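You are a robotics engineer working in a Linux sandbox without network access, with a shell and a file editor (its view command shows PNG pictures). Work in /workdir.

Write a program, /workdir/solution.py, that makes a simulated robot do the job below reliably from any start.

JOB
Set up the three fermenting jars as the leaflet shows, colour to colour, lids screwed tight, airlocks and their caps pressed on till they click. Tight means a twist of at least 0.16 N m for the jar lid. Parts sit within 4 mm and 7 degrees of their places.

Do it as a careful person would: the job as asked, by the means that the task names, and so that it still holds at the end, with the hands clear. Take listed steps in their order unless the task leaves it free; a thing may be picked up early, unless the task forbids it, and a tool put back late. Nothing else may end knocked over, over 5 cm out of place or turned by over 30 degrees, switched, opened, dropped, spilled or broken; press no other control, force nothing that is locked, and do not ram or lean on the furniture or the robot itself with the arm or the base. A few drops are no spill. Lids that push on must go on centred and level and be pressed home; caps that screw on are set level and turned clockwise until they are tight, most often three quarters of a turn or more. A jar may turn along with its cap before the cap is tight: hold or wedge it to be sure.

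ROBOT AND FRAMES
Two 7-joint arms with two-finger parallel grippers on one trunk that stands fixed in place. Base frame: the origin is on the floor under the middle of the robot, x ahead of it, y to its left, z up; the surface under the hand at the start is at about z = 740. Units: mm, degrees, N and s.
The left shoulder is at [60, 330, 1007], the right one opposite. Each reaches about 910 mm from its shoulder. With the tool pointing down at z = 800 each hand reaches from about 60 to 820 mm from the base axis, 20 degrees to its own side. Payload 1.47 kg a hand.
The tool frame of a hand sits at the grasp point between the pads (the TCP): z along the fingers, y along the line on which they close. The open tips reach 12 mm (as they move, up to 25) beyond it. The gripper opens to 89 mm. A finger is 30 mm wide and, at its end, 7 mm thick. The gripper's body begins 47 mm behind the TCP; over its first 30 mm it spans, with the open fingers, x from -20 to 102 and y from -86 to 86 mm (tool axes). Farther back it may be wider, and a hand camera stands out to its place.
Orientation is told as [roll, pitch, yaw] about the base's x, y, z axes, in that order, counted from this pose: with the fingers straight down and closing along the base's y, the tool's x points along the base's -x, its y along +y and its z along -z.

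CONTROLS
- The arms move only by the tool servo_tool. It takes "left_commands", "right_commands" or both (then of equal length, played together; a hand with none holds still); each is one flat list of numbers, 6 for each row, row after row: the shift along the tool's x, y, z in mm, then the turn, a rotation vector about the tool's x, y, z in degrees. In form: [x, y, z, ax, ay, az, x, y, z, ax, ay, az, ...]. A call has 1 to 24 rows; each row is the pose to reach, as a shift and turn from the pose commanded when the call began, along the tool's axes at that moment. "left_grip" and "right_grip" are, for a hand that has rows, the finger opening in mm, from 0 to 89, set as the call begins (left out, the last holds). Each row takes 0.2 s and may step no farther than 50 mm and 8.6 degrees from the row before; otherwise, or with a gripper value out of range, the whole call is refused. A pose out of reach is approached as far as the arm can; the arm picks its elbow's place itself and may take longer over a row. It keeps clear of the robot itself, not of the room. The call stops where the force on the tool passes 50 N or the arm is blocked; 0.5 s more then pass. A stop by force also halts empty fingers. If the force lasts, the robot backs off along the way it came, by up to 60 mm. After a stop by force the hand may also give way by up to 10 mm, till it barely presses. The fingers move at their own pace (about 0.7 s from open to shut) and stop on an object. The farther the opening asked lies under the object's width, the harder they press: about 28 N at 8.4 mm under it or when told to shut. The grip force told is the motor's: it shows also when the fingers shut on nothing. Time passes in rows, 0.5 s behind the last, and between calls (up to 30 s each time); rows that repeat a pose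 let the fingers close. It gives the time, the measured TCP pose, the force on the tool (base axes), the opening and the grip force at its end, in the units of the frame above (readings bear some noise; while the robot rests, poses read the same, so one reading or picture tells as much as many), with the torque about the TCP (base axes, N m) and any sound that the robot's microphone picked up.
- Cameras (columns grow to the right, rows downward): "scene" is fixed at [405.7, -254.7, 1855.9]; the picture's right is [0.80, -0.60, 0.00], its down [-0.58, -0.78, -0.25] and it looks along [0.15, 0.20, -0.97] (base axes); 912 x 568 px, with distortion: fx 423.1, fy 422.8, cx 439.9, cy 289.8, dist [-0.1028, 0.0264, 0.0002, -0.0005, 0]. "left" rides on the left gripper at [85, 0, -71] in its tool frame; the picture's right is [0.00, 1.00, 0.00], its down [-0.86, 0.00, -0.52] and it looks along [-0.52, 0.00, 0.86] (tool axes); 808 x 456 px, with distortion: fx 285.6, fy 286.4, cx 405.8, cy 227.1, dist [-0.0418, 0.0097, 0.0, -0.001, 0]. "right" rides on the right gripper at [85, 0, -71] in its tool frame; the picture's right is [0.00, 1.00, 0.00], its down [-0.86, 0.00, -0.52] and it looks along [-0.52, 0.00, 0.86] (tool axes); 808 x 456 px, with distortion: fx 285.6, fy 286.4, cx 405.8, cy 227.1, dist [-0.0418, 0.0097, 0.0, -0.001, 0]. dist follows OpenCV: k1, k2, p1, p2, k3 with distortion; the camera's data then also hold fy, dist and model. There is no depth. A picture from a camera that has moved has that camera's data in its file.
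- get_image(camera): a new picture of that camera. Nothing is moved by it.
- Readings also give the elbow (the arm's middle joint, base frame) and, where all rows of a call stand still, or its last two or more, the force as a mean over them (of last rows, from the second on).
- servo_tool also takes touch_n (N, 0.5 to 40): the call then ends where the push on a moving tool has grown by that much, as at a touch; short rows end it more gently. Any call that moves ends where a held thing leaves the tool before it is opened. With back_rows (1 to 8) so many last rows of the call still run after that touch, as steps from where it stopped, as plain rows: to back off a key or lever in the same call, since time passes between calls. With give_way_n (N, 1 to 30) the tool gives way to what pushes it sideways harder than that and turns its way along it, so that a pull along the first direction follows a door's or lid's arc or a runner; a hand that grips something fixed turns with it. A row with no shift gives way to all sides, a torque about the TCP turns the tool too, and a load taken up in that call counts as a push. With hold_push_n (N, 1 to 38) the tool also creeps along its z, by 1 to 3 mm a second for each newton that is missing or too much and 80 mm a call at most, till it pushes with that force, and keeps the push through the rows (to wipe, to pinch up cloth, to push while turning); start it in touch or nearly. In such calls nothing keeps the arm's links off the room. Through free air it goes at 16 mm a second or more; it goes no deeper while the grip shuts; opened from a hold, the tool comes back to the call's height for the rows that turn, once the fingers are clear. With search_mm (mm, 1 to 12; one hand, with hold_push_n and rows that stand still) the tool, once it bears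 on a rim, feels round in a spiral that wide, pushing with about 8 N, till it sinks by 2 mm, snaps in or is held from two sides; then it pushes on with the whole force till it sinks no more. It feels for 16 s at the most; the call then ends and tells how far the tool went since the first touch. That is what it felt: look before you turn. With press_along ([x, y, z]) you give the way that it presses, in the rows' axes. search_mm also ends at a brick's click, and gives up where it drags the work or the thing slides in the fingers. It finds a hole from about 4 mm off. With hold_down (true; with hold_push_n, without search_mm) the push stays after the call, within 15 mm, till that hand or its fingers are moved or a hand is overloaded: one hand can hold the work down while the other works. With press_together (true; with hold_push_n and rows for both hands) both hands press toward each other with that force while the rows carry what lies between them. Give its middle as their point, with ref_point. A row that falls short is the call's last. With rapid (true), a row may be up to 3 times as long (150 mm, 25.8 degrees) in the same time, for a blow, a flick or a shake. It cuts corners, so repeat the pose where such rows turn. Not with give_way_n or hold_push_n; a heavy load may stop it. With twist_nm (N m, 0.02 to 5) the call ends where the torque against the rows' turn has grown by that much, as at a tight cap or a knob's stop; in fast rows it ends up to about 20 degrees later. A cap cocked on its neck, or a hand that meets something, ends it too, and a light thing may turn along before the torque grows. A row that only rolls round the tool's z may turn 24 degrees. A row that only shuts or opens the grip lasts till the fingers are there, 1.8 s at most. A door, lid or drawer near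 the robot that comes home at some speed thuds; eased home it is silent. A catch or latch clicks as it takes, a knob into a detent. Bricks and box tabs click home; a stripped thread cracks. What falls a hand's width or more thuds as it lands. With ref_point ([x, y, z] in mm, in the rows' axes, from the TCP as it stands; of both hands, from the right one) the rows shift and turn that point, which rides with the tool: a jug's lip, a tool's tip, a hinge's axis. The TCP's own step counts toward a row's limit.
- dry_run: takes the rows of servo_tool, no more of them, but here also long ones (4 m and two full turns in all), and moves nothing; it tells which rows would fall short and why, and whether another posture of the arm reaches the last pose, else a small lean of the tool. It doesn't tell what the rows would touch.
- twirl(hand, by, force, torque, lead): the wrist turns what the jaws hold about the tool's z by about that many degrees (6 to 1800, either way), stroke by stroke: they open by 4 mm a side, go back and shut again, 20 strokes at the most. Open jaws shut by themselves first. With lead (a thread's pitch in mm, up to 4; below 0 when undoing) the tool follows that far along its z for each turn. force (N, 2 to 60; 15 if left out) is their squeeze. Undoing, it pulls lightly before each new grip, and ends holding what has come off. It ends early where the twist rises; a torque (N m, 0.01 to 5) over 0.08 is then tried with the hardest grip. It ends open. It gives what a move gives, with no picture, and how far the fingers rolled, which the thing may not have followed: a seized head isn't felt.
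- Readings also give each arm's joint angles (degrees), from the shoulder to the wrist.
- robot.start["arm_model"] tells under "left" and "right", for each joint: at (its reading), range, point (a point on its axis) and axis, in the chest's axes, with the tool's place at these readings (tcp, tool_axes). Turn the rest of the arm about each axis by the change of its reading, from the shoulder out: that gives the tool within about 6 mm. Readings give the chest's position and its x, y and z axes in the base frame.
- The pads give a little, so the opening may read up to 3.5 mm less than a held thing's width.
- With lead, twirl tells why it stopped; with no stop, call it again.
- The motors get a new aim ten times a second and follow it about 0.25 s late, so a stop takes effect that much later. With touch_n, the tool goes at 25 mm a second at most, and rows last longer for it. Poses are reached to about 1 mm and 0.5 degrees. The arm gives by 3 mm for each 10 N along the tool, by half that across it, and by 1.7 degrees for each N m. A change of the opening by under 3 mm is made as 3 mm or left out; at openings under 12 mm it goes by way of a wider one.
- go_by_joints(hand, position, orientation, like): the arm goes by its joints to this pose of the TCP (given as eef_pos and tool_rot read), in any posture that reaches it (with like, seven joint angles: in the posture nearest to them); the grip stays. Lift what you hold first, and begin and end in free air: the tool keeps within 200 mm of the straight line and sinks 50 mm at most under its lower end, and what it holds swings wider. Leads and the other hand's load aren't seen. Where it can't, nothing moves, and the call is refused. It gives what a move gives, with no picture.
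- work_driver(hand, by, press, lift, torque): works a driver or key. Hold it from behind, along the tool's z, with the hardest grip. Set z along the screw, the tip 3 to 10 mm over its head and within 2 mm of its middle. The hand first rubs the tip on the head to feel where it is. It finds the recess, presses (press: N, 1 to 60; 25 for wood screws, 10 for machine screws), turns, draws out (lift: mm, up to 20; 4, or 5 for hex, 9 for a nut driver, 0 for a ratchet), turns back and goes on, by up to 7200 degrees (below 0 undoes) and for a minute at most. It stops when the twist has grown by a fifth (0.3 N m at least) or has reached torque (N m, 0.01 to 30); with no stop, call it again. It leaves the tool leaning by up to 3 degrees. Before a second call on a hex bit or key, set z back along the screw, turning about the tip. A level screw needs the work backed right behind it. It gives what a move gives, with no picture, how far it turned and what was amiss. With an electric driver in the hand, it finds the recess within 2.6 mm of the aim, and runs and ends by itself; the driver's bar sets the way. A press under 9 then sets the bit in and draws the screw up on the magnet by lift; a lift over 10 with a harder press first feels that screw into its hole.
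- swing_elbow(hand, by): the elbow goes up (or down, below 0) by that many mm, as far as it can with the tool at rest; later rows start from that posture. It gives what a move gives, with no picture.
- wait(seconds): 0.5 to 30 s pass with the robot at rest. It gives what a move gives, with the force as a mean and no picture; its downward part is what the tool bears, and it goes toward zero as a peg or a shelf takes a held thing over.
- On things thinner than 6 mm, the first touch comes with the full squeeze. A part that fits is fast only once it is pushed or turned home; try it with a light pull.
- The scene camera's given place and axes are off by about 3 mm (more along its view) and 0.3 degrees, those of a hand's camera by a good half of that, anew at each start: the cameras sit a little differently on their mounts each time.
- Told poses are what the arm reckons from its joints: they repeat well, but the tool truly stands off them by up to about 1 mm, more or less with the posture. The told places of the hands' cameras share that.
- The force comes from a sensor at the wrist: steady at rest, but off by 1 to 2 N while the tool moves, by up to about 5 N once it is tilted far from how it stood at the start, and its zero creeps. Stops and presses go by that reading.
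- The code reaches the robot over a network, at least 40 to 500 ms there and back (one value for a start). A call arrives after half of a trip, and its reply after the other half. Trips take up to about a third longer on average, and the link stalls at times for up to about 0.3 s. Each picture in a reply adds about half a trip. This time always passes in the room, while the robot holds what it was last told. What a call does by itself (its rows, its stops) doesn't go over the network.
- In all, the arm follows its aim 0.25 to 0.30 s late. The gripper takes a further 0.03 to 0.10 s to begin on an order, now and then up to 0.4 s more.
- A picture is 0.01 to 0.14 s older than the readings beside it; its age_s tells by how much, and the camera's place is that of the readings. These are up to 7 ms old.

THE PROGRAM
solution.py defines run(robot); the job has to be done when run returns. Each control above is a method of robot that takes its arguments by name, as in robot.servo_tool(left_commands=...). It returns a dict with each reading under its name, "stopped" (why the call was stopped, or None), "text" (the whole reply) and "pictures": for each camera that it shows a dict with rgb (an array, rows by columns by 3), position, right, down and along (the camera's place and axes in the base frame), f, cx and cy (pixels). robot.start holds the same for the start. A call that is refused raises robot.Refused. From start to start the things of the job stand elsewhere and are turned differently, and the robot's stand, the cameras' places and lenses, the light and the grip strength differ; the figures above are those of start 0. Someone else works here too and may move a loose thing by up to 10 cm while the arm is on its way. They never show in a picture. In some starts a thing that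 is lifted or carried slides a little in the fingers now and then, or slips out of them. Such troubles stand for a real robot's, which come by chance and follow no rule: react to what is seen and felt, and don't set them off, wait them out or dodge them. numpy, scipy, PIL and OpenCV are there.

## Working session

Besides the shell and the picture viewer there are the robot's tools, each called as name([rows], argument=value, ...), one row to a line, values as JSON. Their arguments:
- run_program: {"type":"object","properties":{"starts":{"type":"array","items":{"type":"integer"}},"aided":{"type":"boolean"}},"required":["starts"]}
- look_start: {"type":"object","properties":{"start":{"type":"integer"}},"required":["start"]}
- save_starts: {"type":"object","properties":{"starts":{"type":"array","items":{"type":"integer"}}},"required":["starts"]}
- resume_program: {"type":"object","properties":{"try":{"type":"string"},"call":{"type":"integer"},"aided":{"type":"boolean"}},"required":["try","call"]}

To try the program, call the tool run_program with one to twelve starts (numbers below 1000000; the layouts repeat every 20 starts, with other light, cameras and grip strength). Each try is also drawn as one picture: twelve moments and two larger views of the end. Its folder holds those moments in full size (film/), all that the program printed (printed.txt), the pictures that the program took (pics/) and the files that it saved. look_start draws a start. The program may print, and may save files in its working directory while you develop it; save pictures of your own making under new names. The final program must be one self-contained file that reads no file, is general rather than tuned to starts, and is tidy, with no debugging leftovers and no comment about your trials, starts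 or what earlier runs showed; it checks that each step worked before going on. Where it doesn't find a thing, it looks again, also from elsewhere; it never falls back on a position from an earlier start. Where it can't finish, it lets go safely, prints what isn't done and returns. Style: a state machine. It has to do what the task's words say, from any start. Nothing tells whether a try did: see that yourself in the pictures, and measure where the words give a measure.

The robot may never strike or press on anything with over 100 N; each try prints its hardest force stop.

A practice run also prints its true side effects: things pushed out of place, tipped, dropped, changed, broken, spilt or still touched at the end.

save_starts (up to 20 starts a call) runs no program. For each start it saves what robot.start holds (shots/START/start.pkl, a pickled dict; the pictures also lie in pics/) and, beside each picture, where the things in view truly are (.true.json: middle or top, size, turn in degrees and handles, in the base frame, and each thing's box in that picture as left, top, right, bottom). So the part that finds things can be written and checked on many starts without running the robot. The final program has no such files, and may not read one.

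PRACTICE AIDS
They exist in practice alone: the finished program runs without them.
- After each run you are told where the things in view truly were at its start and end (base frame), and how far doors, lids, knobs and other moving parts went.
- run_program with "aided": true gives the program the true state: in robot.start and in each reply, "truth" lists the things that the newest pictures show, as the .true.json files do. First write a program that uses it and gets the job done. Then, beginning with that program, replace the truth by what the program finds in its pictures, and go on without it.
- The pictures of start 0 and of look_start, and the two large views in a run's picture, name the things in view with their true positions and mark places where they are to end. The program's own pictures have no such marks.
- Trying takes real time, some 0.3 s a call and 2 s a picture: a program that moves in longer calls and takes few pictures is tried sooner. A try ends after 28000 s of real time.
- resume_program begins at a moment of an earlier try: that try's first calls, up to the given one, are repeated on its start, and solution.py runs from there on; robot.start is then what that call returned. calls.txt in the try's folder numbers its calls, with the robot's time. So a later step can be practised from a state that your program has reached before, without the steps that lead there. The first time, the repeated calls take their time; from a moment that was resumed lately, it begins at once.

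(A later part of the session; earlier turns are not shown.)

```bash
cd /workdir && cat src/c_vision.py src/d_world.py
```

```text
# ---------------------------------------------------------------- pictures

# Colours relative to the table's: a stretch in log(red / green) and log(blue / green), how far
# a colour may lie from it, and the range of its log brightness.
PALETTE = {
    "table": ((-0.02, -0.04), (0.0, 0.04), 0.04, (-0.4, 0.3)),
    "green": ((-0.68, -0.33), (-0.38, -0.05), 0.12, (-1.6, 0.3)),
    "purple": ((0.32, 0.85), (0.12, 0.60), 0.11, (-1.6, 0.3)),
    "orange": ((0.50, -0.62), (0.24, -0.22), 0.09, (-0.9, 0.4)),
    "cabbage": ((-0.23, -0.22), (-0.15, 0.00), 0.05, (-0.7, 0.5)),
    "beetroot": ((0.15, 0.22), (0.90, 0.60), 0.13, (-1.8, -0.25)),
    "carrot": ((0.15, -0.12), (0.42, -0.60), 0.10, (-0.9, 0.3)),
    "brown": ((0.11, -0.04), (0.20, -0.18), 0.05, (-0.8, 0.1)),
    "walnut": ((0.26, -0.03), (0.40, -0.22), 0.08, (-1.6, -0.5)),
    "stone": ((-0.06, 0.11), (-0.10, 0.18), 0.035, (-0.5, 0.5)),
    "white": ((-0.11, 0.23), (-0.15, 0.29), 0.04, (0.05, 1.0)),
    "paper": ((-0.08, 0.17), (-0.15, 0.28), 0.05, (-0.7, 0.8)),
    "black": ((-0.12, 0.25), (0.00, 0.05), 0.18, (-4.0, -0.6)),
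    "shade": ((0.00, 0.00), (0.25, -0.25), 0.20, (-4.0, -0.6)),
}
SIGHT_STEPS = np.cumsum(np.linspace(1.2, 12, 26))
STILL = np.zeros((1, 3))
ON_TABLE = np.array([8, 8, 0.01, 0.01, 0.01, 15])
FREE = np.array([4, 4, 4, 5, 5, 10])
MOUNT_SLACK = np.array([1.5, 1.5, 3.0, 0.2, 0.2, 0.2])


def sample(image, pixels):
    """The image at pixels (rows x columns x 2), interpolated."""
    return cv2.remap(image, pixels.astype(np.float32), None, cv2.INTER_LINEAR)


class Camera:
    """What has been learnt about a camera: how it sits on its mount, and the table's colour."""

    def __init__(self):
        self.error = np.zeros(6)
        self.table_colours = []


class Shot:
    """A picture from a hand's camera."""

    def __init__(self, picture, camera, opening):
        self.camera, self.picture = camera, picture
        axes = np.transpose([picture[name] for name in ("right", "down", "along")])
        self.told = pose(picture["position"], orthogonal(axes))
        self.rgb = cv2.GaussianBlur(picture["rgb"].astype(np.float32), (0, 0), 0.7)
        self.tones = self.rgb @ np.float32([[0.3, 0.8, 0.4], [0.5, -0.8, 0.4], [0.2, 0, -0.8]])
        self.recalibrate()
        self.clear = self.mask_hand(opening)
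        self.note_table()
        self.likeness = {}

    def recalibrate(self):
        self.pose = nudged(self.told, self.camera.error)
        self.place = self.pose[:3, 3]

    def through_lens(self, local):
        picture = self.picture
        k1, k2, p1, p2, k3 = picture["dist"]
        depth = np.maximum(local[..., 2], 0.35 * norm(local) + 1e-6)
        x, y = local[..., 0] / depth, local[..., 1] / depth
        square = x * x + y * y
        scale = 1 + square * (k1 + square * (k2 + square * k3))
        return np.stack(
            [picture["cx"] + picture["f"] * (x * scale + 2 * p1 * x * y + p2 * (square + 2 * x * x)),
             picture["cy"] + picture["fy"] * (y * scale + p1 * (square + 2 * y * y) + 2 * p2 * x * y)],
            -1)

    def project(self, points):
        return self.through_lens((points - self.place) @ self.pose[:3, :3])

    def slopes(self, points):
        """How the pixels of points move with them (points x 2 x 3)."""
        moved = self.project(points[:, None] + 0.1 * np.eye(3)) - self.project(points)[:, None]
        return 10 * moved.transpose(0, 2, 1)

    def mask_hand(self, opening):
        mask = np.zeros(self.rgb.shape[:2], np.uint8)
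        mask[3:-24, 3:-3] = 1
        for piece in finger_pieces(opening):
            pixels = self.through_lens(apply(inverse(CAMERA_MOUNT), skin(piece, 30)))
            cv2.fillConvexPoly(mask, cv2.convexHull(pixels.round().astype(np.int32)), 0)
        return cv2.erode(mask, np.ones((7, 7), np.uint8)).astype(bool)

    def without(self, things):
        """The pixels that show neither the hand nor one of the things."""
        mask = self.clear.astype(np.uint8)
        for thing in things:
            pixels = self.project(apply(thing.pose, thing.shape.points))
            cv2.fillConvexPoly(mask, cv2.convexHull(pixels.round().astype(np.int32)), 0)
        return mask

    def at(self, image, pixels):
        """The image at the nearest pixels; those outside count as its border."""
        columns = pixels[..., 0].round().clip(0, image.shape[1] - 1).astype(int)
        rows = pixels[..., 1].round().clip(0, image.shape[0] - 1).astype(int)
        return image[rows, columns]

    def note_table(self):
        pixels = self.project(table_grid((300, 800), (-450, 450), 10).reshape(-1, 3))
        colours = self.at(self.rgb, pixels[self.at(self.clear, pixels)])
        if len(colours) > 600:
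            self.camera.table_colours.append(np.median(colours, 0))

    @cached_property
    def shades(self):
        """Each pixel's colour and brightness, relative to the table around it."""
        logs = np.log((self.rgb + 6) / np.float32(np.median(self.camera.table_colours, 0) + 6))
        red, blue, bright = logs[..., 0] - logs[..., 1], logs[..., 2] - logs[..., 1], logs.mean(2)
        table = ((np.hypot(red, blue) < 0.08) & self.clear).astype(np.float32)[::4, ::4]
        around = (cv2.GaussianBlur(bright[::4, ::4] * table, (0, 0), 10)
                  / (cv2.GaussianBlur(table, (0, 0), 10) + 0.01))
        return red, blue, bright - cv2.resize(around, bright.shape[::-1])

    def colour(self, name):
        """How much each pixel looks like a colour of the palette, from 0 to 1."""
        if name not in self.likeness:
            start, end, width, (dark, light) = PALETTE[name]
            red, blue, bright = self.shades
            red, blue, line = red - start[0], blue - start[1], np.float32(end) - np.float32(start)
            share = ((red * line[0] + blue * line[1]) / (line @ line)).clip(0, 1)
            off = ((red - share * line[0]) ** 2 + (blue - share * line[1]) ** 2) / width ** 2
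            off += ((bright - bright.clip(dark, light)) / 0.15) ** 2
            self.likeness[name] = (np.exp(-off / 2) * self.clear).astype(np.float32)
        return self.likeness[name]

    @cached_property
    def grain(self):
        """The direction of the edges near each pixel as a doubled angle, by their strength."""
        sharp = self.tones - cv2.GaussianBlur(self.tones, (0, 0), 3)
        across, down = (cv2.Sobel(sharp, cv2.CV_32F, *order) / 8 for order in ((1, 0), (0, 1)))
        xx, yy, xy = (across * across).sum(2), (down * down).sum(2), (across * down).sum(2)
        xx, yy, xy = (cv2.GaussianBlur(part, (0, 0), 1.0) for part in (xx, yy, xy))
        grain = np.stack([xx - yy, 2 * xy], 2) / (xx + yy + 4)[..., None]
        return cv2.GaussianBlur(grain, (0, 0), 0.8) * self.clear[..., None]

    def find_edges(self, pixels, normals, reach):
        """How far along each normal the nearest clear edge lies (pixels), and its strength."""
        steps = np.arange(-2 * reach - 3, 2 * reach + 3.5) / 2
        tones = sample(self.tones, pixels[:, None] + normals[:, None] * steps[:, None])
        change, steps = norm(tones[:, 2:] - tones[:, :-2]), steps[2:-2]
        before, middle, after = change[:, :-2], change[:, 1:-1], change[:, 2:]
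        strength = np.where((middle >= before) & (middle >= after), middle ** 2 / (middle ** 2 + 25), 0)
        best = np.argmax(strength * middle ** 0.5 * np.exp(-(steps / reach) ** 2), 1)
        chosen = np.arange(len(pixels)), best
        fine = (after - before) / np.maximum(4 * middle - 2 * (before + after), 1e-6)
        return steps[best] + 0.5 * fine[chosen].clip(-0.5, 0.5), strength[chosen]


def table_grid(xs, ys, spacing, height=TABLE):
    return np.stack(np.meshgrid(np.arange(*xs, spacing), np.arange(*ys, spacing), [height],
                                indexing="ij"), -1)[:, :, 0].astype(float)


# ---------------------------------------------------------------- matching shapes to pictures

Outline = namedtuple("Outline", "points pixels normals share")


def in_sight(shot, points, others):
    """Which points neither the hand nor one of the other things hides."""
    seen = shot.at(shot.clear, shot.project(points))
    rays = unit(shot.place - points)
    for other in others:
        offsets = other.middle - points
        along = np.sum(offsets * rays, 1)
        near = seen & (norm(offsets - along.clip(0)[:, None] * rays) < other.shape.size)
        if near.any():
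            spread = along[near, None] + np.linspace(-1, 1, 24) * other.shape.size
            steps = np.hstack([np.tile(SIGHT_STEPS[:8], (near.sum(), 1)), spread.clip(2)])
            probes = points[near, None] + rays[near, None] * steps[..., None]
            seen[near] = ~other.shape.hides(apply(inverse(other.pose), probes)).any(1)
    return seen


def outline(shot, shape, frame, others=()):
    """The edges that a shape shows in a picture, and what share of them isn't hidden."""
    eye = apply(inverse(frame), shot.place)
    points, tangents = shape.edges(eye)
    facing = ~shape.hides(points[:, None] + unit(eye - points)[:, None] * SIGHT_STEPS[:, None]).any(1)
    points, tangents = apply(frame, points[facing]), tangents[facing] @ frame[:3, :3].T
    seen = in_sight(shot, points, others)
    points, tangents = points[seen], tangents[seen]
    pixels = shot.project(points)
    along = unit(shot.project(points + 0.2 * tangents) - pixels)
    return Outline(points, pixels, along[:, ::-1] * (1, -1), seen.mean())


def worth(shot, shape, frame, others=()):
    """How good a look a picture gives of a shape: whole and near is best."""
    middle = apply(frame, shape.middle)
    points = apply(frame, shape.points[::max(1, len(shape.points) // 24)])
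    return in_sight(shot, points, others).mean() ** 2 / max(norm(middle - shot.place), 200) ** 2


def best_shots(shots, shape, frame, others, count):
    values = np.array([worth(shot, shape, frame, others) for shot in shots])
    return [shots[i] for i in np.argsort(-values)[:count] if values[i] > 0.2 * values.max()]


def edge_scores(shots, shape, frame, others, shifts=STILL):
    """How well the edges match, from 0 to 1, for a shape shifted in a number of ways."""
    edges, count = np.zeros(len(shifts)), 20
    for shot in shots:
        line = outline(shot, shape, frame, others)
        pixels = line.pixels + np.einsum("pij,sj->spi", shot.slopes(line.points), shifts)
        x, y = line.normals.T
        edges += np.einsum("spi,pi->s", shot.at(shot.grain, pixels), np.c_[x * x - y * y, 2 * x * y])
        count += len(x)
    return np.maximum(edges / count, 0)


def scores(shots, shape, frame, others, shifts=STILL):
    """How well edges and colours match together."""
    colours, count = np.zeros(len(shifts)), 1
    for shot, (colour, points) in itertools.product(shots, shape.spots):
        points = apply(frame, points)
        points = points[in_sight(shot, points, others)]
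        colours += shot.at(shot.colour(colour), shot.project(points + shifts[:, None])).sum(1)
        count += len(points)
    return edge_scores(shots, shape, frame, others, shifts) * np.sqrt(colours / count + 0.02)


def adjust(looks, others, cameras=(), axes=np.eye(3), reaches=(5, 3, 2, 1.5, 1.5)):
    """Moves things, and the given cameras on their mounts, till the edges fit the pictures.

    A look is a thing, its shots and how far it may shift and turn along the given axes.
    """
    slack = np.concatenate([look[2] for look in looks] + [MOUNT_SLACK] * len(cameras))
    total = np.concatenate([np.zeros(6 * len(looks))] + [camera.error for camera in cameras])
    for reach in reaches:
        normal, pull = np.diag(1 / slack ** 2), -total / slack ** 2
        for index, (thing, shots, _) in enumerate(looks):
            for shot in shots:
                line = outline(shot, thing.shape, thing.pose, [o for o in others if o is not thing])
                if len(line.points) < 6:
                    continue
                offsets, strength = shot.find_edges(line.pixels, line.normals, reach)
                weights = strength / (1 + (2.5 * offsets / reach) ** 2) / (0.5 * reach) ** 2
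                slopes = np.einsum("pi,pij->pj", line.normals, shot.slopes(line.points))
                rows = leverage(line.points, slopes, thing.middle, axes)
                columns = 6 * index + np.arange(6)
                if shot.camera in cameras:
                    rows = np.c_[rows, -leverage(line.points, slopes, shot.place, shot.pose[:3, :3])]
                    columns = np.r_[columns, 6 * (len(looks) + cameras.index(shot.camera)) + np.arange(6)]
                normal[np.ix_(columns, columns)] += (rows.T * weights) @ rows
                pull[columns] += rows.T @ (weights * offsets)
        steps = np.linalg.solve(normal, pull)
        total += steps
        for (thing, _, _), step in zip(looks, steps.reshape(-1, 6)):
            about = pose(thing.middle, axes)
            thing.pose = nudged(about, step) @ inverse(about) @ thing.pose
        for camera, error in zip(cameras, total[6 * len(looks):].reshape(-1, 6)):
            camera.error = error.copy()
        for shot in {shot for look in looks for shot in look[1]}:
            shot.recalibrate()


def leverage(points, slopes, centre, axes):
    return np.c_[slopes @ axes, np.radians(np.cross(points - centre, slopes)) @ axes]


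def resting_turns(shape, rest, step):
    """The yaws at which a resting shape looks different, so that its ends move by a step."""
    period = shape.period if abs(rest[2, 2]) > 0.99 else 360
    count = max(1, int(np.radians(period) * shape.size / step))
    return np.arange(count) * period / count


class Chart:
    """What the shots show of an area of the table, where no known thing is in the way."""

    CELL = 4

    def __init__(self, shots, area, known):
        self.shots, self.open = shots, [shot.without(known) for shot in shots]
        self.grid = table_grid(*area, self.CELL)
        self.sights, self.shares = {}, {}

    def sight(self, level):
        """For each shot the pixels of the grid at a height, and how much each of them counts."""
        if level not in self.sights:
            points = (self.grid + UP * level).astype(np.float32)
            self.sights[level] = []
            for shot, mask in zip(self.shots, self.open):
                pixels = shot.project(points).astype(np.float32)
                near = sample(mask, pixels) * (350 / norm(points - shot.place).clip(300)) ** 3
                self.sights[level].append((shot, pixels, near.astype(np.float32)))
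        return self.sights[level]

    def share(self, colour, height):
        """How much of a colour shows at each place of the grid, at some height over the table."""
        level = 14 * round(height / 14)
        if (colour, level) not in self.shares:
            sights = self.sight(level)
            total = sum(near * sample(shot.colour(colour), pixels) for shot, pixels, near in sights)
            share = total / (0.1 + sum(near for _, _, near in sights))
            self.shares[colour, level] = cv2.GaussianBlur(share, (0, 0), 0.7)
        return self.shares[colour, level]

    def pattern(self, colour, points):
        """For each place of the grid, the share of a colour at points given relative to it."""
        total = 0.0
        for x, y, height in points:
            shift = np.float32([[1, 0, round(-y / self.CELL)], [0, 1, round(-x / self.CELL)]])
            total += cv2.warpAffine(self.share(colour, height), shift, self.grid.shape[1::-1],
                                    flags=cv2.INTER_NEAREST)
        return total / len(points)

    def seeds(self, shape, rest, count):
        """The places where the colours of a resting shape show best, with table around them."""
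        outward = np.array(dots(1, 0, 12))
        extents = apply(rest, shape.points) @ outward.T
        around = (apply(rest, shape.points)[extents.argmax(0)] + 10 * outward) * (1, 1, 0)
        under = apply(rest, 0.8 * shape.points[::8] + 0.2 * shape.middle) * (1, 1, 0)
        peaks = 0.0
        for yaw in resting_turns(shape, rest, 10):
            frame = upright(0, yaw)
            shares = [self.pattern(colour, apply(frame @ rest, points)) + 0.02
                      for colour, points in shape.spots]
            footprint = (self.pattern("table", apply(frame, around))
                         * (1 - self.pattern("table", apply(frame, under))))
            peaks = np.maximum(peaks, np.prod(shares, 0) ** (1 / len(shares)) * footprint)
        peaks[:6] = peaks[-6:] = peaks[:, :6] = peaks[:, -6:] = 0
        found, least = [], max(0.3 * peaks.max(), 0.015)
        while len(found) < count and peaks.max() > least:
            found.append(self.grid[np.unravel_index(peaks.argmax(), peaks.shape)])
            peaks[norm(self.grid - found[-1]) < 16] = 0
        return found

    def table_area(self):
        """The ranges in x and y over which the table shows."""
        table = self.share("table", 0) > 0.5
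        return np.array([np.array(places[count > 0.25 * count.max()][[0, -1]]) for places, count in
                         ((self.grid[:, 0, 0], table.sum(1)), (self.grid[0, :, 1], table.sum(0)))])


def match(shots, shape, rest, place, others, radius=15.0, spacing=2.5):
    """The score and the pose of the best fit of a shape that rests near a place."""
    frames = [upright(place, yaw) @ rest for yaw in resting_turns(shape, rest, 2.5 * spacing)]
    shots = best_shots(shots, shape, frames[0], others, 3)
    if not shots:
        return 0.0, frames[0]
    frames.sort(key=lambda frame: -colour_share(shots, shape, frame))
    shifts = table_grid((-radius, radius + 1), (-radius, radius + 1), spacing, 0).reshape(-1, 3)
    table = np.array([scores(shots, shape, frame, others, shifts) for frame in frames[:16]])
    turn_index, shift_index = np.unravel_index(table.argmax(), table.shape)
    trial = Thing("trial", shape)
    trial.pose = shifted(frames[turn_index], shifts[shift_index])
    adjust([(trial, shots, ON_TABLE)], others)
    return scores(shots, shape, trial.pose, others)[0], trial.pose


def colour_share(shots, shape, frame):
    return sum(shot.at(shot.colour(colour), shot.project(apply(frame, points))).sum(dtype=float)
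               for shot in shots for colour, points in shape.spots)


def share_at(shots, colour, points):
    """How much of a colour the shots show at points, on average."""
    pixels = [(shot, shot.project(points)) for shot in shots]
    return (sum(shot.at(shot.colour(colour), at) for shot, at in pixels)
            / (0.5 + sum(shot.at(shot.clear, at).astype(int) for shot, at in pixels)))


# ---------------------------------------------------------------- what is where

FOUND = 0.2
MOVED_BY = 130.0
NEARLY_STILL = np.array([2, 2, 0.01, 0.01, 0.01, 1])
IN_POCKET = np.array([0.5, 0.5, 0.3, 0.01, 0.01, 2])
IN_PLACE = np.array([1, 1, 0.5, 1, 1, 2])


def square(centre, reach):
    return np.array([(middle - reach, middle + reach) for middle in centre[:2]])


class World:
    """The things of the job, as far as they have been found."""

    def __init__(self):
        self.leaflet, self.rack = Thing("leaflet", LEAFLET), Thing("rack", RACK)
        self.stand = Thing("stand", STAND)
        self.jars = [Thing(FILLINGS[c] + " jar", jar_shape(c)) for c in COLOURS]
        self.weights = [Thing("weight", WEIGHT) for _ in COLOURS]
        self.lids = [Thing(c + " lid", lid_shape(c)) for c in COLOURS]
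        self.cups = [Thing(c + " airlock", cup_shape(c)) for c in COLOURS]
        self.bells = [Thing("bell", BELL) for _ in COLOURS]
        self.caps = [Thing(c + " cap", cap_shape(c)) for c in COLOURS]
        self.slate, self.tamper = Thing("slate", SLATE), Thing("tamper", TAMPER)
        self.parts = [*self.jars, *self.weights, *self.lids, *self.cups, *self.bells, *self.caps,
                      self.slate, self.tamper]
        self.things = [self.leaflet, self.stand, self.rack, *self.parts]
        self.on_stand = []
        self.table = np.array([(150.0, 1150.0), (-900.0, 900.0)])

    def known(self, *besides):
        return [thing for thing in self.things if thing.pose is not None and thing not in besides]

    def missing(self):
        return [thing for thing in (self.stand, *self.parts) if thing.pose is None]

    def seek_leaflet(self, shots):
        """Finds the leaning sheet as paper with bare table before its lower edge."""
        paper = apply(LEAFLET.rests[0], LEAFLET.spots[0][1])
        before = [(x, -15, 0) for x in np.linspace(-200, 200, 9)]
        area, yaws = self.table, np.arange(-130, -49, 20)
        for spacing in (30, 6):
            places = table_grid(*area, spacing).reshape(-1, 1, 3)
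            shares = [share_at(shots, "paper", places + apply(upright(0, yaw), paper)).mean(1)
                      * share_at(shots, "table", places + apply(upright(0, yaw), before)).mean(1)
                      for yaw in yaws]
            best_yaw, best_place = np.unravel_index(np.argmax(shares), np.shape(shares))
            place, yaw = places[best_place, 0], yaws[best_yaw]
            area, yaws = square(place, 45), yaw + np.arange(-12, 13, 3)
        if np.max(shares) > 0.12:
            self.leaflet.pose = upright(place, yaw) @ LEAFLET.rests[0]
            adjust([(self.leaflet, shots, ON_TABLE * 3)], [], reaches=(14, 10, 7, 5, 3, 2))

    def seek(self, things, shots, area=None, spare=3):
        """Gives those things that have no place the best free ones that the shots show."""
        things = [thing for thing in things if thing.pose is None]
        if not things:
            return
        area = self.table if area is None else area.clip(*self.table.T[..., None])
        others, offers = self.known(), []
        chart = Chart(shots, area, others)
        for shape, count in Counter(thing.shape for thing in things).items():
            for rest in shape.rests:
                for place in chart.seeds(shape, rest, count + spare):
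                    offers.append((*match(shots, shape, rest, place, others), shape))
        for score, frame, shape in sorted(offers, key=lambda offer: -offer[0]):
            thing = next((t for t in things if t.shape is shape and t.pose is None), None)
            if thing and score > FOUND and self.is_free(shape, frame):
                thing.pose, thing.score = frame, score

    def seek_all(self, shots):
        if self.leaflet.pose is None:
            self.seek_leaflet(shots)
        self.seek([self.stand], shots)
        for spare in (2, 5, 9):
            self.seek([self.rack, *self.parts], shots, spare=spare)

    def is_free(self, shape, frame):
        points = apply(frame, np.vstack([(shape.points + shape.middle) / 2, shape.middle]))
        return all(other.distance(points).min() > 0 for other in self.known())

    def calibrate(self, shots):
        """Fits the things near a camera and its place on its mount together."""
        looks = [(thing, [shot for shot in shots if norm(thing.middle - shot.place) < 420], ON_TABLE)
                 for thing in self.known(self.leaflet, *self.on_stand)]
        adjust(looks, self.known(), [shots[0].camera], reaches=(3, 3, 2, 2, 1.5, 1.5))
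        for shot in shots:
            shot.recalibrate()

    def measure(self, thing, shots, slack=ON_TABLE, axes=np.eye(3)):
        """Fits a thing anew where it is thought to be. Tells whether it is there."""
        before, others = thing.pose, self.known(thing)
        adjust([(thing, shots, slack)], others, axes=axes)
        thing.score = scores(shots, thing.shape, thing.pose, others)[0]
        if thing.score < FOUND:
            thing.pose = before
        elif thing is self.stand:
            self.carry_along(before)
        return thing.score >= FOUND

    def carry_along(self, before):
        """Moves the parts on the stand as the stand has moved from an earlier pose."""
        for part in self.on_stand:
            part.pose = self.stand.pose @ inverse(before) @ part.pose

    def follow(self, thing, shots):
        """Finds a loose thing where it was or where it has been moved. Tells whether it did."""
        if self.measure(thing, shots):
            return True
        before, area = thing.pose, square(thing.middle, MOVED_BY + thing.shape.size)
        riders = self.on_stand if thing is self.stand else []
        poses = [rider.pose for rider in riders]
        for unknown in (thing, *riders):
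            unknown.pose = None
        self.seek([thing], shots, area)
        found = thing.pose is not None
        if not found:
            thing.pose = before
        for rider, frame in zip(riders, poses):
            rider.pose = thing.pose @ inverse(before) @ frame
        return found

    def locate(self, support, shots):
        """Measures the stand, and a part on it. Tells whether either is where it was."""
        found, height = self.measure(self.stand, shots, NEARLY_STILL), support.pose[2, 3]
        if support is not self.stand and self.measure(support, shots, IN_POCKET):
            support.pose[2, 3], found = height, True
        return found

    def sits(self, part, shots, *besides):
        """Whether the shots show a part on the stand where it should be, and upright."""
        self.measure(self.stand, shots, NEARLY_STILL)
        trial, others = Thing("trial", part.shape), self.known(part, *besides)
        trial.pose = part.pose
        adjust([(trial, shots, IN_PLACE)], others)
        part.score = scores(shots, part.shape, trial.pose, others)[0]
        return (part.score > 0.75 * FOUND and norm(trial.middle - part.middle) < 3
                and angle_between(trial.pose[:3, 2], UP) < 4)

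    def refresh(self, shot, *besides):
        """Keeps track of the loose things that a picture shows well."""
        for thing in self.known(self.leaflet, *self.on_stand, *besides):
            if worth(shot, thing.shape, thing.pose, self.known(thing)) > 0.5 / 330 ** 2:
                self.follow(thing, [shot])

    def clearance(self, points, *besides):
        """How far each set of points stays from the things, up to 30 mm."""
        flat = points.reshape(-1, 3)
        distances = np.full(len(flat), 30.0)
        for thing in self.known(*besides):
            extent = apply(thing.pose, thing.shape.points)
            near = np.flatnonzero(flat[:, 2] < extent[:, 2].max() + 30)
            for axis in (0, 1):
                near = near[abs(flat[near, axis] - thing.middle[axis]) < thing.shape.size + 30]
            margin = 12 if thing is self.leaflet else 0
            distances[near] = np.minimum(distances[near], thing.distance(flat[near]) - margin)
        return distances.reshape(points.shape[:-1]).min(-1)

    def roof(self, points, *besides):
        """The height at which points pass over everything, even if it has been moved a little."""
        roof = np.full(len(points), TABLE + 30)
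        for thing in self.known(self.leaflet, *besides):
            top = apply(thing.pose, thing.shape.points)[:, 2].max()
            near = norm(points[:, :2] - thing.middle[:2]) < thing.shape.size + 80
            roof[near] = roof[near].clip(top + 14)
        if self.leaflet.pose is not None:
            ground = upright(self.leaflet.pose[:3, 3], heading(self.leaflet.pose[:3, 0]))
            x, y, _ = apply(inverse(ground), points).T
            slope = np.where(abs(x) < 245, TABLE + ((y + 25) * np.tan(np.radians(60))).clip(0, 290), 0)
            roof = np.maximum(roof, slope)
        return roof
```

```bash
cd /workdir && cat src/e_arm.py
```

```text
# ---------------------------------------------------------------- an arm

FLANGE, WRIST_OFFSET, ARM_LENGTH = 247.0, 76.0, 648.5
PLAIN_POSTURE = [0, -5, 0, 115, 0, 70, 0]
IN_HAND = np.array([0.3, 0.1, 0.3, 0.1, 0.8, 0.1])
BODY = np.vstack([skin(piece, 16) for piece in BODY_PIECES]
                 + [dots(46, -back, 12) for back in range(160, 300, 22)])


@cache
def hand_points(opening):
    return np.vstack([BODY, *(skin(piece, 8) for piece in finger_pieces(opening))])


def placed(frames, points):
    """The points as each of the frames carries them (frames x points x 3)."""
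    frames = np.asarray(frames)
    return points @ frames[..., :3, :3].swapaxes(-1, -2) + frames[..., None, :3, 3]


def line(start, end, step, sweep=None):
    """Poses from one to another, a step apart at most, turning by the sweep about the vertical."""
    (yaw, lean), (end_yaw, end_lean) = yaw_and_lean(start[:3, :3]), yaw_and_lean(end[:3, :3])
    sweep = wrap(end_yaw - yaw) if sweep is None else sweep
    shift = end[:3, 3] - start[:3, 3]
    count = int(1 + max(norm(shift) / step, np.hypot(sweep, norm(end_lean - lean)) / 7.5))
    return [pose(start[:3, 3] + share * shift,
                 tool_axes(yaw + share * sweep, lean + share * (end_lean - lean)))
            for share in np.arange(1, count + 1) / count]


class Linkage:
    """The joints of an arm: what it reaches, and how it will move to get there."""

    def __init__(self, start, side):
        model = start["arm_model"][side]
        chest = pose(start["chest position"], orthogonal(np.transpose(start["chest axes"])))
        self.sign = 1 if side == "left" else -1
        self.places = apply(chest, model["point"])
        self.axes = unit(np.array(model["axis"]) @ chest[:3, :3].T)
        self.tool = chest @ pose(model["tcp"], orthogonal(np.transpose(model["tool_axes"])))
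        self.readings, self.limits = np.array(model["at"]), np.array(model["range"]).T
        self.shoulder = self.places[0]

    def to_flange(self, frames):
        return frames[..., :3, 3] - FLANGE * frames[..., :3, 2] - self.shoulder

    def spare_reach(self, frames):
        span = self.to_flange(frames)
        along = np.sum(span * frames[..., :3, 2], -1)
        across = np.sqrt(np.sum(span ** 2, -1) - along ** 2)
        return ARM_LENGTH - np.hypot(along, across - WRIST_OFFSET)

    def twist(self, frames):
        """About how far the wrist is turned from the middle of its range."""
        x, z = frames[..., :3, 0], frames[..., :3, 2]
        level = x - (z - UP) * (x[..., 2] / (z[..., 2] - 1 - 1e-9))[..., None]
        return wrap(heading(level) - heading(self.to_flange(frames)))

    def within_reach(self, frame):
        inward = -unit(self.to_flange(frame) * (1, 1, 0))
        while self.spare_reach(frame) < 1:
            frame = shifted(frame, inward)
        return frame

    def untwisted(self, frame, limit=135):
        twist = self.twist(frame)
        return pose(frame[:3, 3], turn(UP * (np.clip(twist, -limit, limit) - twist)) @ frame[:3, :3])

    def chain(self, joints):
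        """The tool's pose, and the places and the axes of the joints, at given readings."""
        axes, shift, places, directions = np.eye(3), np.zeros(3), [], []
        turns = turn(self.axes * (joints - self.readings)[:, None])
        for place, axis, own in zip(self.places, self.axes, turns):
            places.append(axes @ place + shift)
            directions.append(axes @ axis)
            axes = axes @ own
            shift = places[-1] - axes @ place
        return pose(shift, axes) @ self.tool, np.array(places), np.array(directions)

    def elbow_swing(self, places):
        """The elbow's angle from its highest place, the way it swings, and its radius."""
        span = unit(places[4] - self.shoulder)
        out = places[3] - self.shoulder
        out = out - span * (out @ span)
        top = unit(UP - span * span[2])
        angle = np.degrees(np.arctan2(np.cross(out, top) @ span, out @ top))
        return angle, unit(np.cross(span, out)), norm(out)

    def follow(self, joints, goal, plain):
        """The joints after the least motion to a pose nearby, kept to the plain posture or not."""
        for _ in range(3):
            tool, places, axes = self.chain(joints)
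            effects = np.vstack([np.cross(axes, tool[:3, 3] - places).T, 300 * axes.T,
                                 30 * plain * np.eye(7)[2]])
            errors = np.r_[goal[:3, 3] - tool[:3, 3],
                           300 * np.radians(turn_vector(goal[:3, :3] @ tool[:3, :3].T)),
                           30 * plain * np.radians(np.clip(-joints[2], -4, 4))]
            damped = effects @ effects.T + 15 ** 2 * np.eye(7)
            joints = joints + np.degrees(effects.T @ np.linalg.solve(damped, errors))
        return joints

    def forearm(self, joints):
        """The middles of balls, 50 mm in radius, that cover the wrist and the forearm."""
        _, places, axes = self.chain(joints)
        along = unit(places[3] - places[4])
        along = axes[4] * np.sign(axes[4] @ along)
        return [places[4] + back * along + aside * axes[5]
                for back in range(0, 340, 55) for aside in (-45, 0, 45)]


class Arm:
    """An arm with its hand and camera, and what the hand holds."""

    def __init__(self, robot, side, world):
        self.robot, self.side, self.world = robot, side, world
        self.linkage, self.camera = Linkage(robot.start, side), Camera()
        self.sign = self.linkage.sign
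        self.load = self.hold = None
        self.width, self.clicked = 0.0, False
        self.read(robot.start)
        self.aim = self.at

    def read(self, reply):
        side = self.side
        axes = Rotation.from_euler("xyz", reply[side + "_tool_rot"], degrees=True).as_matrix()
        self.at = pose(reply[side + "_eef_pos"], axes @ TOOL_DOWN)
        self.joints = np.array(reply[side + "_joint angles"])
        self.opening, self.force = reply[side + "_opening"], np.array(reply[side + "_wrist_force"])
        self.clicked |= any(word in str(reply.get("heard")) for word in ("snap", "click"))
        if self.load:
            self.load.pose = self.at @ self.hold
        return reply

    def servo(self, frames, grip=None, **options):
        """Plays poses as rows. Tells why it was stopped, if it was."""
        rows = np.concatenate([step_between(self.aim, frame) for frame in frames])
        options[self.side + "_commands"] = rows.tolist()
        if grip is not None:
            options[self.side + "_grip"] = float(np.clip(grip, 0, 89))
        stopped = self.read(self.robot.servo_tool(**options))["stopped"]
        self.aim = self.at if stopped else frames[-1]
        return stopped

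    def move(self, frames, grip=None):
        """Follows poses through free air, and keeps the elbow up and away from the room."""
        while frames:
            self.raise_elbow()
            rows = frames[:self.safe_rows(frames[:22])]
            frames = frames[len(rows):]
            stopped = self.servo(rows + rows[-1:] * (0 if frames else 2), grip)
            if stopped or norm(self.at[:3, 3] - self.aim[:3, 3]) > (15 if frames else 5):
                self.aim = self.at
                raise Trouble(f"the {self.side} arm did not get there ({stopped})")

    def raise_elbow(self):
        places = self.linkage.chain(self.joints)[1]
        angle, _, radius = self.linkage.elbow_swing(places)
        if abs(angle) > 30 or self.sign * places[3, 1] > 410:
            drop = radius * (1 - np.cos(np.radians(angle)))
            self.read(self.robot.swing_elbow(hand=self.side, by=float(drop + 10)))

    def safe_rows(self, frames):
        joints = self.joints
        for count, frame in enumerate(frames):
            joints = self.linkage.follow(joints, frame, plain=False)
            places = self.linkage.chain(joints)[1]
            if count and (abs(self.linkage.elbow_swing(places)[0]) > 45
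                          or self.sign * places[3, 1] > 450):
                return count
        return len(frames)

    def outline(self):
        """Points all over the hand and its load, in the tool's frame."""
        points = hand_points(round(self.opening))
        return np.vstack([points, apply(self.hold, self.load.shape.points)]) if self.load else points

    def route(self, goal, step=40.0):
        """Poses that lead up, across above everything, and down to the goal."""
        linkage, start = self.linkage, self.aim
        wrist = self.sign * self.joints[6]
        sweep = (linkage.twist(goal) - wrist - wrap(linkage.twist(start) - wrist)
                 + heading(linkage.to_flange(goal)) - heading(linkage.to_flange(start)))
        ends = [start, goal]
        while True:
            across = [linkage.within_reach(frame) for frame in [ends[0], *line(*ends, step, sweep)]]
            points = placed(across, self.outline()[::3]).reshape(-1, 3)
            lack = np.max(self.world.roof(points, self.load) - points[:, 2])
            if lack < 2:
                break
            level = min(end[2, 3] for end in ends) + min(lack, 25)
            ends = [shifted(end, UP * max(level - end[2, 3], 0)) for end in ends]
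        corners = [start, *map(linkage.within_reach, line(start, ends[0], step)), *across,
                   *map(linkage.within_reach, line(ends[1], goal, step)), goal]
        return [frame for here, there in zip(corners, corners[1:])
                if np.abs(here - there).max() > 1e-3 for frame in line(here, there, 48)] or [goal]

    def reaches(self, goal):
        """Whether the joints allow the way to a pose, with the forearm clear of things."""
        joints, balls = self.joints, []
        for frame in self.route(goal):
            joints = self.linkage.follow(joints, frame, plain=True)
            miss = step_between(self.linkage.chain(joints)[0], frame)
            low, high = self.linkage.limits
            if norm(miss) > 8 or np.any(joints < low + 8) or np.any(joints > high - 12) or joints[5] < 10:
                return False
            balls += self.linkage.forearm(joints)
        balls = np.array(balls)
        return balls[:, 2].min() > TABLE + 55 and all(
            thing.distance(balls).min() > 50 for thing in self.world.known(self.load))

    def go(self, goal, grip=None):
        self.move(self.route(goal, 32.0 if self.load else 45.0), grip)

    def step_to(self, goal, grip=None):
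        self.move(line(self.aim, goal, 25), grip)

    def rise(self, by):
        self.move([self.linkage.within_reach(frame)
                   for frame in line(self.aim, shifted(self.aim, UP * by), 20)])

    def lower(self, goal, force, step=4.0):
        """Goes straight down to a pose, or till it touches with a force. Tells whether it did."""
        self.aim = self.at
        depth = self.at[2, 3] - goal[2, 3]
        frames = line(shifted(goal, UP * depth), goal, max(step, depth / 21))
        stopped = self.servo(frames + frames[-1:], touch_n=force)
        if stopped and "as much as was asked" in stopped:
            self.aim = shifted(goal, UP * (self.at[2, 3] - goal[2, 3]))
        elif stopped:
            raise Trouble(f"the {self.side} hand was stopped ({stopped})")
        return bool(stopped)

    def press(self):
        """Presses straight down, more firmly each time, till something clicks."""
        for force in (28, 38):
            if not self.clicked and not self.lower(shifted(self.aim, -force * UP), force, step=1.0):
                self.servo([shifted(self.aim, UP * (self.at[2, 3] - self.aim[2, 3]))] * 2)

    def twirl(self, by, torque):
        """Turns what is between the fingers. Tells how far, and whether it ended at the torque."""
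        reply = self.robot.twirl(hand=self.side, by=by, force=25, torque=torque, lead=3 * np.sign(by))
        self.read(reply)
        self.aim = self.at
        return abs(reply.get("fingers rolled", 0)), "torque asked" in str(reply["stopped"])

        self.servo([self.aim] * 2, opening)

    def take(self, part, grip, width):
        self.width = width
        self.set_grip(width - 10)
        if not self.holds():
            raise Trouble(f"the fingers missed the {part.name}")
        self.load, self.hold = part, inverse(grip)

    def holds(self):
        return max(self.width - 5, 1.2) < self.opening < self.width + 3.5

    def let_go(self):
        self.load = None
        self.set_grip(self.opening + 9)

    def check_load(self, shot):
        """Finds how the load sits in the fingers, where it may have slid or turned."""
        part, axes = self.load, self.at[:3, :3]
        if not self.holds():
            raise Trouble(f"the {part.name} has left the fingers")
        slides = np.array([(x, 0, z) for x in range(-12, 13) for z in range(-8, 17)]) @ axes.T
        pads, angles = self.at @ pose(15 * UP), np.arange(-24, 25, 4)
        frames = [nudged(pads, (0, 0, 0, 0, angle, 0)) @ inverse(pads) @ part.pose for angle in angles]
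        table = np.array([edge_scores([shot], part.shape, frame, (), slides) for frame in frames])
        table -= 0.008 * np.abs(slides[:, 2]) + 0.025 * norm(slides[:, :2]) + 0.01 * np.abs(angles)[:, None]
        angle, slide = np.unravel_index(table.argmax(), table.shape)
        part.pose = shifted(frames[angle], slides[slide])
        adjust([(part, [shot], IN_HAND)], (), axes=axes)
        part.score = edge_scores([shot], part.shape, part.pose, ())[0]
        self.hold = inverse(self.at) @ part.pose

    def look(self):
        self.aim = self.at
        picture = self.robot.get_image(camera=self.side)["pictures"][self.side]
        return Shot(picture, self.camera, self.opening)

    def view(self, point, yaw=None):
        """Takes a picture with the tool pointing down, at a point or as near above it as is safe."""
        yaw = yaw_and_lean(self.aim[:3, :3])[0] if yaw is None else yaw
        frame = self.linkage.untwisted(self.linkage.within_reach(pose(point, tool_axes(yaw))))
        points = apply(frame, self.outline())
        lack = np.max(self.world.roof(points, self.load) - points[:, 2], initial=0)
        self.go(self.linkage.within_reach(shifted(frame, UP * lack)))
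        return self.look()

    def views_around(self, point, height):
        """Pictures of a place from three sides."""
        ahead = heading(point - self.linkage.shoulder) + 180
        return [self.view(np.r_[point[:2], TABLE + height], ahead + twist) for twist in (-120, 0, 120)]

    def straighten(self):
        """Brings the arm back to the plain posture, with its elbow over the line to the hand."""
        place = [480, 280 * self.sign, 1070]
        self.go(pose(place, tool_axes(180)))
        with suppress(self.robot.Refused):
            self.read(self.robot.go_by_joints(hand=self.side, position=place, orientation=[0, 0, 180],
                                              like=PLAIN_POSTURE))
        self.aim = self.at

    def park(self):
        goal = pose((470, 460 * self.sign, 1010), tool_axes(180 + 18 * self.sign))
        if norm(self.aim[:3, 3] - goal[:3, 3]) > 20:
            if abs(self.joints[2]) > 55:
                self.straighten()
            self.go(goal)
```

```bash
cd /workdir && cat src/f_plan.py
```

```text
# ---------------------------------------------------------------- grips and plans

TILTS = (0, 15, -15, 30, -30, 45, -45, 55)
HOVER = 65.0
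RELAY_COST = 3.0


def grips(width, height, tilts=TILTS, depth=0.0, aside=10.0):
    """Poses of the tool in a part's frame, with the fingers shut to a width across its axis.

    The axis meets the pads at the given height and depth from their tips. With no depth, that is
    the height of the fingers' lowest corner, and tilted fingers reach aside of the axis.
    """
    frames = []
    for tilt in tilts:
        axes, off = turn((0, tilt, 0)) @ TOOL_DOWN, 0 if depth else aside * np.clip(tilt / 20, -1, 1)
        lift = 0 if depth else (15 - abs(off)) * abs(np.sin(np.radians(tilt)))
        frames.append(pose(UP * (height + lift) - axes @ (-off, 0, fingertip(width) - depth), axes))
    return np.array(frames)


@dataclass(frozen=True, eq=False)
class Fitting:
    """How a part is held and how it goes into its place. Heights count from that place."""

    width: float
    grips: np.ndarray
    entry: float            # where it begins to go in
    seated: float           # below which it is in
    drop: float = 0.0       # where the fingers meet the rim and let it slide down
    touch: float = 5.0      # the force that tells that it is down
    push: bool = False      # whether it may be pressed home while it is held
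    screws: bool = False
    top: float = 0.0        # where fingers press on it, if it has to click


JAR_FITTING = Fitting(55.4, grips(55.4, 48, depth=12), entry=18, seated=6, touch=6)
WEIGHT_FITTING = Fitting(13.8, grips(13.8, 15.5), entry=28.5, seated=19, drop=16.5, touch=4)
LID_FITTING = Fitting(52, grips(52, 2.5), entry=12.5, seated=9, screws=True)
CUP_FITTING = Fitting(33.6, grips(33.6, 49, (-45, -60, -35, -90, -105, 90, 105, 120, 135), depth=6),
                      entry=9.5, seated=4.5, push=True, top=71.8)
BELL_FITTING = Fitting(18.8, grips(18.8, 22), entry=42, seated=27, drop=23, touch=4)
CAP_FITTING = Fitting(39.4, grips(39.4, 2.5), entry=9, seated=5.5, touch=12, top=11.5)
SLATE_FITTING = Fitting(5.8, grips(5.8, 47, depth=10), entry=18, seated=9)
TAMPER_FITTING = Fitting(24, grips(24, 107, depth=10), entry=18, seated=8)


def nearest_stance(shape, frame, near):
    """A frame, turned about its z to lie nearest to another while the shape looks the same."""
    axes = (inverse(frame) @ near)[:3, :3]
    yaw = heading((turn(swing(axes[:, 2], UP)) @ axes)[:, 0])
    return frame @ upright(0, round(yaw / shape.period) * shape.period if shape.period else yaw)


# Tool poses (grips x turns of the part), and what each would cost each arm.
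Options = namedtuple("Options", "frames costs")
Choice = namedtuple("Choice", "cost arm grip frames")


class Planner:
    """Chooses arms and grips that are within reach and clear of everything."""

    def __init__(self, world, arms):
        self.world, self.arms = world, arms

    def room(self, frames, opening, besides):
        """How far the hand stays from things at each pose; below zero if it meets table or wall."""
        points = placed(frames, hand_points(round(opening)))
        (_, back), (right, left) = self.world.table
        inside = ((points[..., 2].min(1) > TABLE + 1.5) & (points[..., 0].max(1) < back)
                  & (points[..., 1].min(1) > right - 60) & (points[..., 1].max(1) < left + 60))
        room = np.full(len(frames), -1.0)
        if inside.any():
            room[inside] = self.world.clearance(points[inside], *besides)
        return room

    def options(self, part, frame, grips, opening, above, *besides):
        """The ways to hold a part at a frame, with the hand free to rise from there."""
        turns = np.array([upright(0, yaw) for yaw in range(0, 360, part.shape.period or 15)])
        frames = (frame @ turns)[None] @ grips[:, None]
        raised = upright(UP * above) @ frames
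        lean = angle_between(frames[..., :3, 2], -UP)
        costs = []
        for arm in self.arms:
            spare = np.minimum(arm.linkage.spare_reach(frames), arm.linkage.spare_reach(raised))
            twist = np.abs(arm.linkage.twist(frames))
            across = -np.minimum(arm.sign * frames[..., 1, 3],
                                 arm.sign * (frames[..., 1, 3] - FLANGE * frames[..., 1, 2]))
            able = ((spare > 2) & (twist < 152) & (across < 310) & (lean < 62)
                    & (np.abs(frames[..., 2, 1]) < 0.3))
            cost = ((lean / 38) ** 2 + 4 * frames[..., 2, 1] ** 2 + 0.4 * (twist / 150) ** 4
                    + 0.7 * np.exp(-spare.clip(0) / 15) + across.clip(0) / 400)
            costs.append(np.where(able, cost, np.inf))
        costs = np.array(costs)
        able = np.isfinite(costs).any(0)
        if able.any():
            room = self.room(frames[able], opening, (part, *besides))
            costs[:, able] += np.where(room > 2.5, 3 * np.exp(-room / 5), np.inf)
        return Options(frames, costs)

    def taking(self, part, frame, fitting):
        return self.options(part, frame, fitting.grips, fitting.width + 14, 40)

    def leaving(self, part, frame, fitting, grips, support):
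        return self.options(part, shifted(frame, UP * fitting.drop), grips, fitting.width + 8,
                            fitting.entry - fitting.drop + 12, support)

    @staticmethod
    def least_costs(*ends):
        return sum(end.costs.min(2) for end in ends)

    def choose(self, *ends, only=None, rather=None):
        """The cheapest arm and grip that serve all ends and that the joints allow."""
        for _ in range(40):
            totals = self.least_costs(*ends)
            totals[[only not in (None, arm) for arm in self.arms]] = np.inf
            totals[[rather is arm for arm in self.arms]] -= 0.4
            side, grip = np.unravel_index(totals.argmin(), totals.shape)
            if np.isinf(totals[side, grip]):
                break
            arm, turns = self.arms[side], [end.costs[side, grip].argmin() for end in ends]
            frames = [end.frames[grip, index] for end, index in zip(ends, turns)]
            for end, index, frame in zip(ends, turns, frames):
                if not arm.reaches(frame):
                    end.costs[side, grip, index] = np.inf
                    break
            else:
                return Choice(totals[side, grip], arm, grip, frames)
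        return None

    def free_spots(self, part, count=8):
        """Places in easy reach with the most bare table around them."""
        places = table_grid((380, 661), (-400, 401), 20).reshape(-1, 3)
        free = np.min([thing.distance(places + 8 * UP) for thing in self.world.known(part)], 0)
        spots = []
        while len(spots) < count and free.max() > part.shape.size + 12:
            spots.append(places[free.argmax()])
            free[norm(places - spots[-1]) < 100] = 0
        return spots

    def spot_frames(self, part):
        rest = part.shape.rests[0]
        return [upright(spot, yaw) @ rest for spot in self.free_spots(part)
                for yaw in resting_turns(part.shape, rest, 22)]

    def resting_place(self, arm):
        """A pose on a free spot in which an arm can leave its load."""
        grip = inverse(arm.hold)[None]
        for frame in self.spot_frames(arm.load):
            choice = self.choose(self.options(arm.load, frame, grip, arm.opening + 9, 30), only=arm)
            if choice:
                return choice.frames[0] @ arm.hold
        raise Trouble(f"there is no room to leave the {arm.load.name}")

    def plan(self, part, fitting, goal, support):
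        """The first move on a part's way to its goal, and the spot where it ends if not there."""
        start = self.taking(part, part.pose, fitting)
        end = self.leaving(part, goal, fitting, fitting.grips, support)
        best, spot = self.choose(start, end), None
        limit = (best.cost if best else np.inf) - RELAY_COST
        if self.least_costs(start).min() + self.least_costs(end).min() < limit:
            stops = [self.taking(part, frame, fitting) for frame in self.spot_frames(part)]
            costs = [self.least_costs(start, stop).min() + self.least_costs(stop, end).min()
                     for stop in stops]
            for index in np.argsort(costs)[:8]:
                stop = stops[index]
                first = self.choose(start, stop) if costs[index] < limit else None
                second = first and self.choose(stop, end)
                if second and first.cost + second.cost < limit:
                    limit = first.cost + second.cost
                    best = first._replace(cost=limit + RELAY_COST)
                    spot = first.frames[1] @ inverse(fitting.grips[first.grip])
        return best, spot
```

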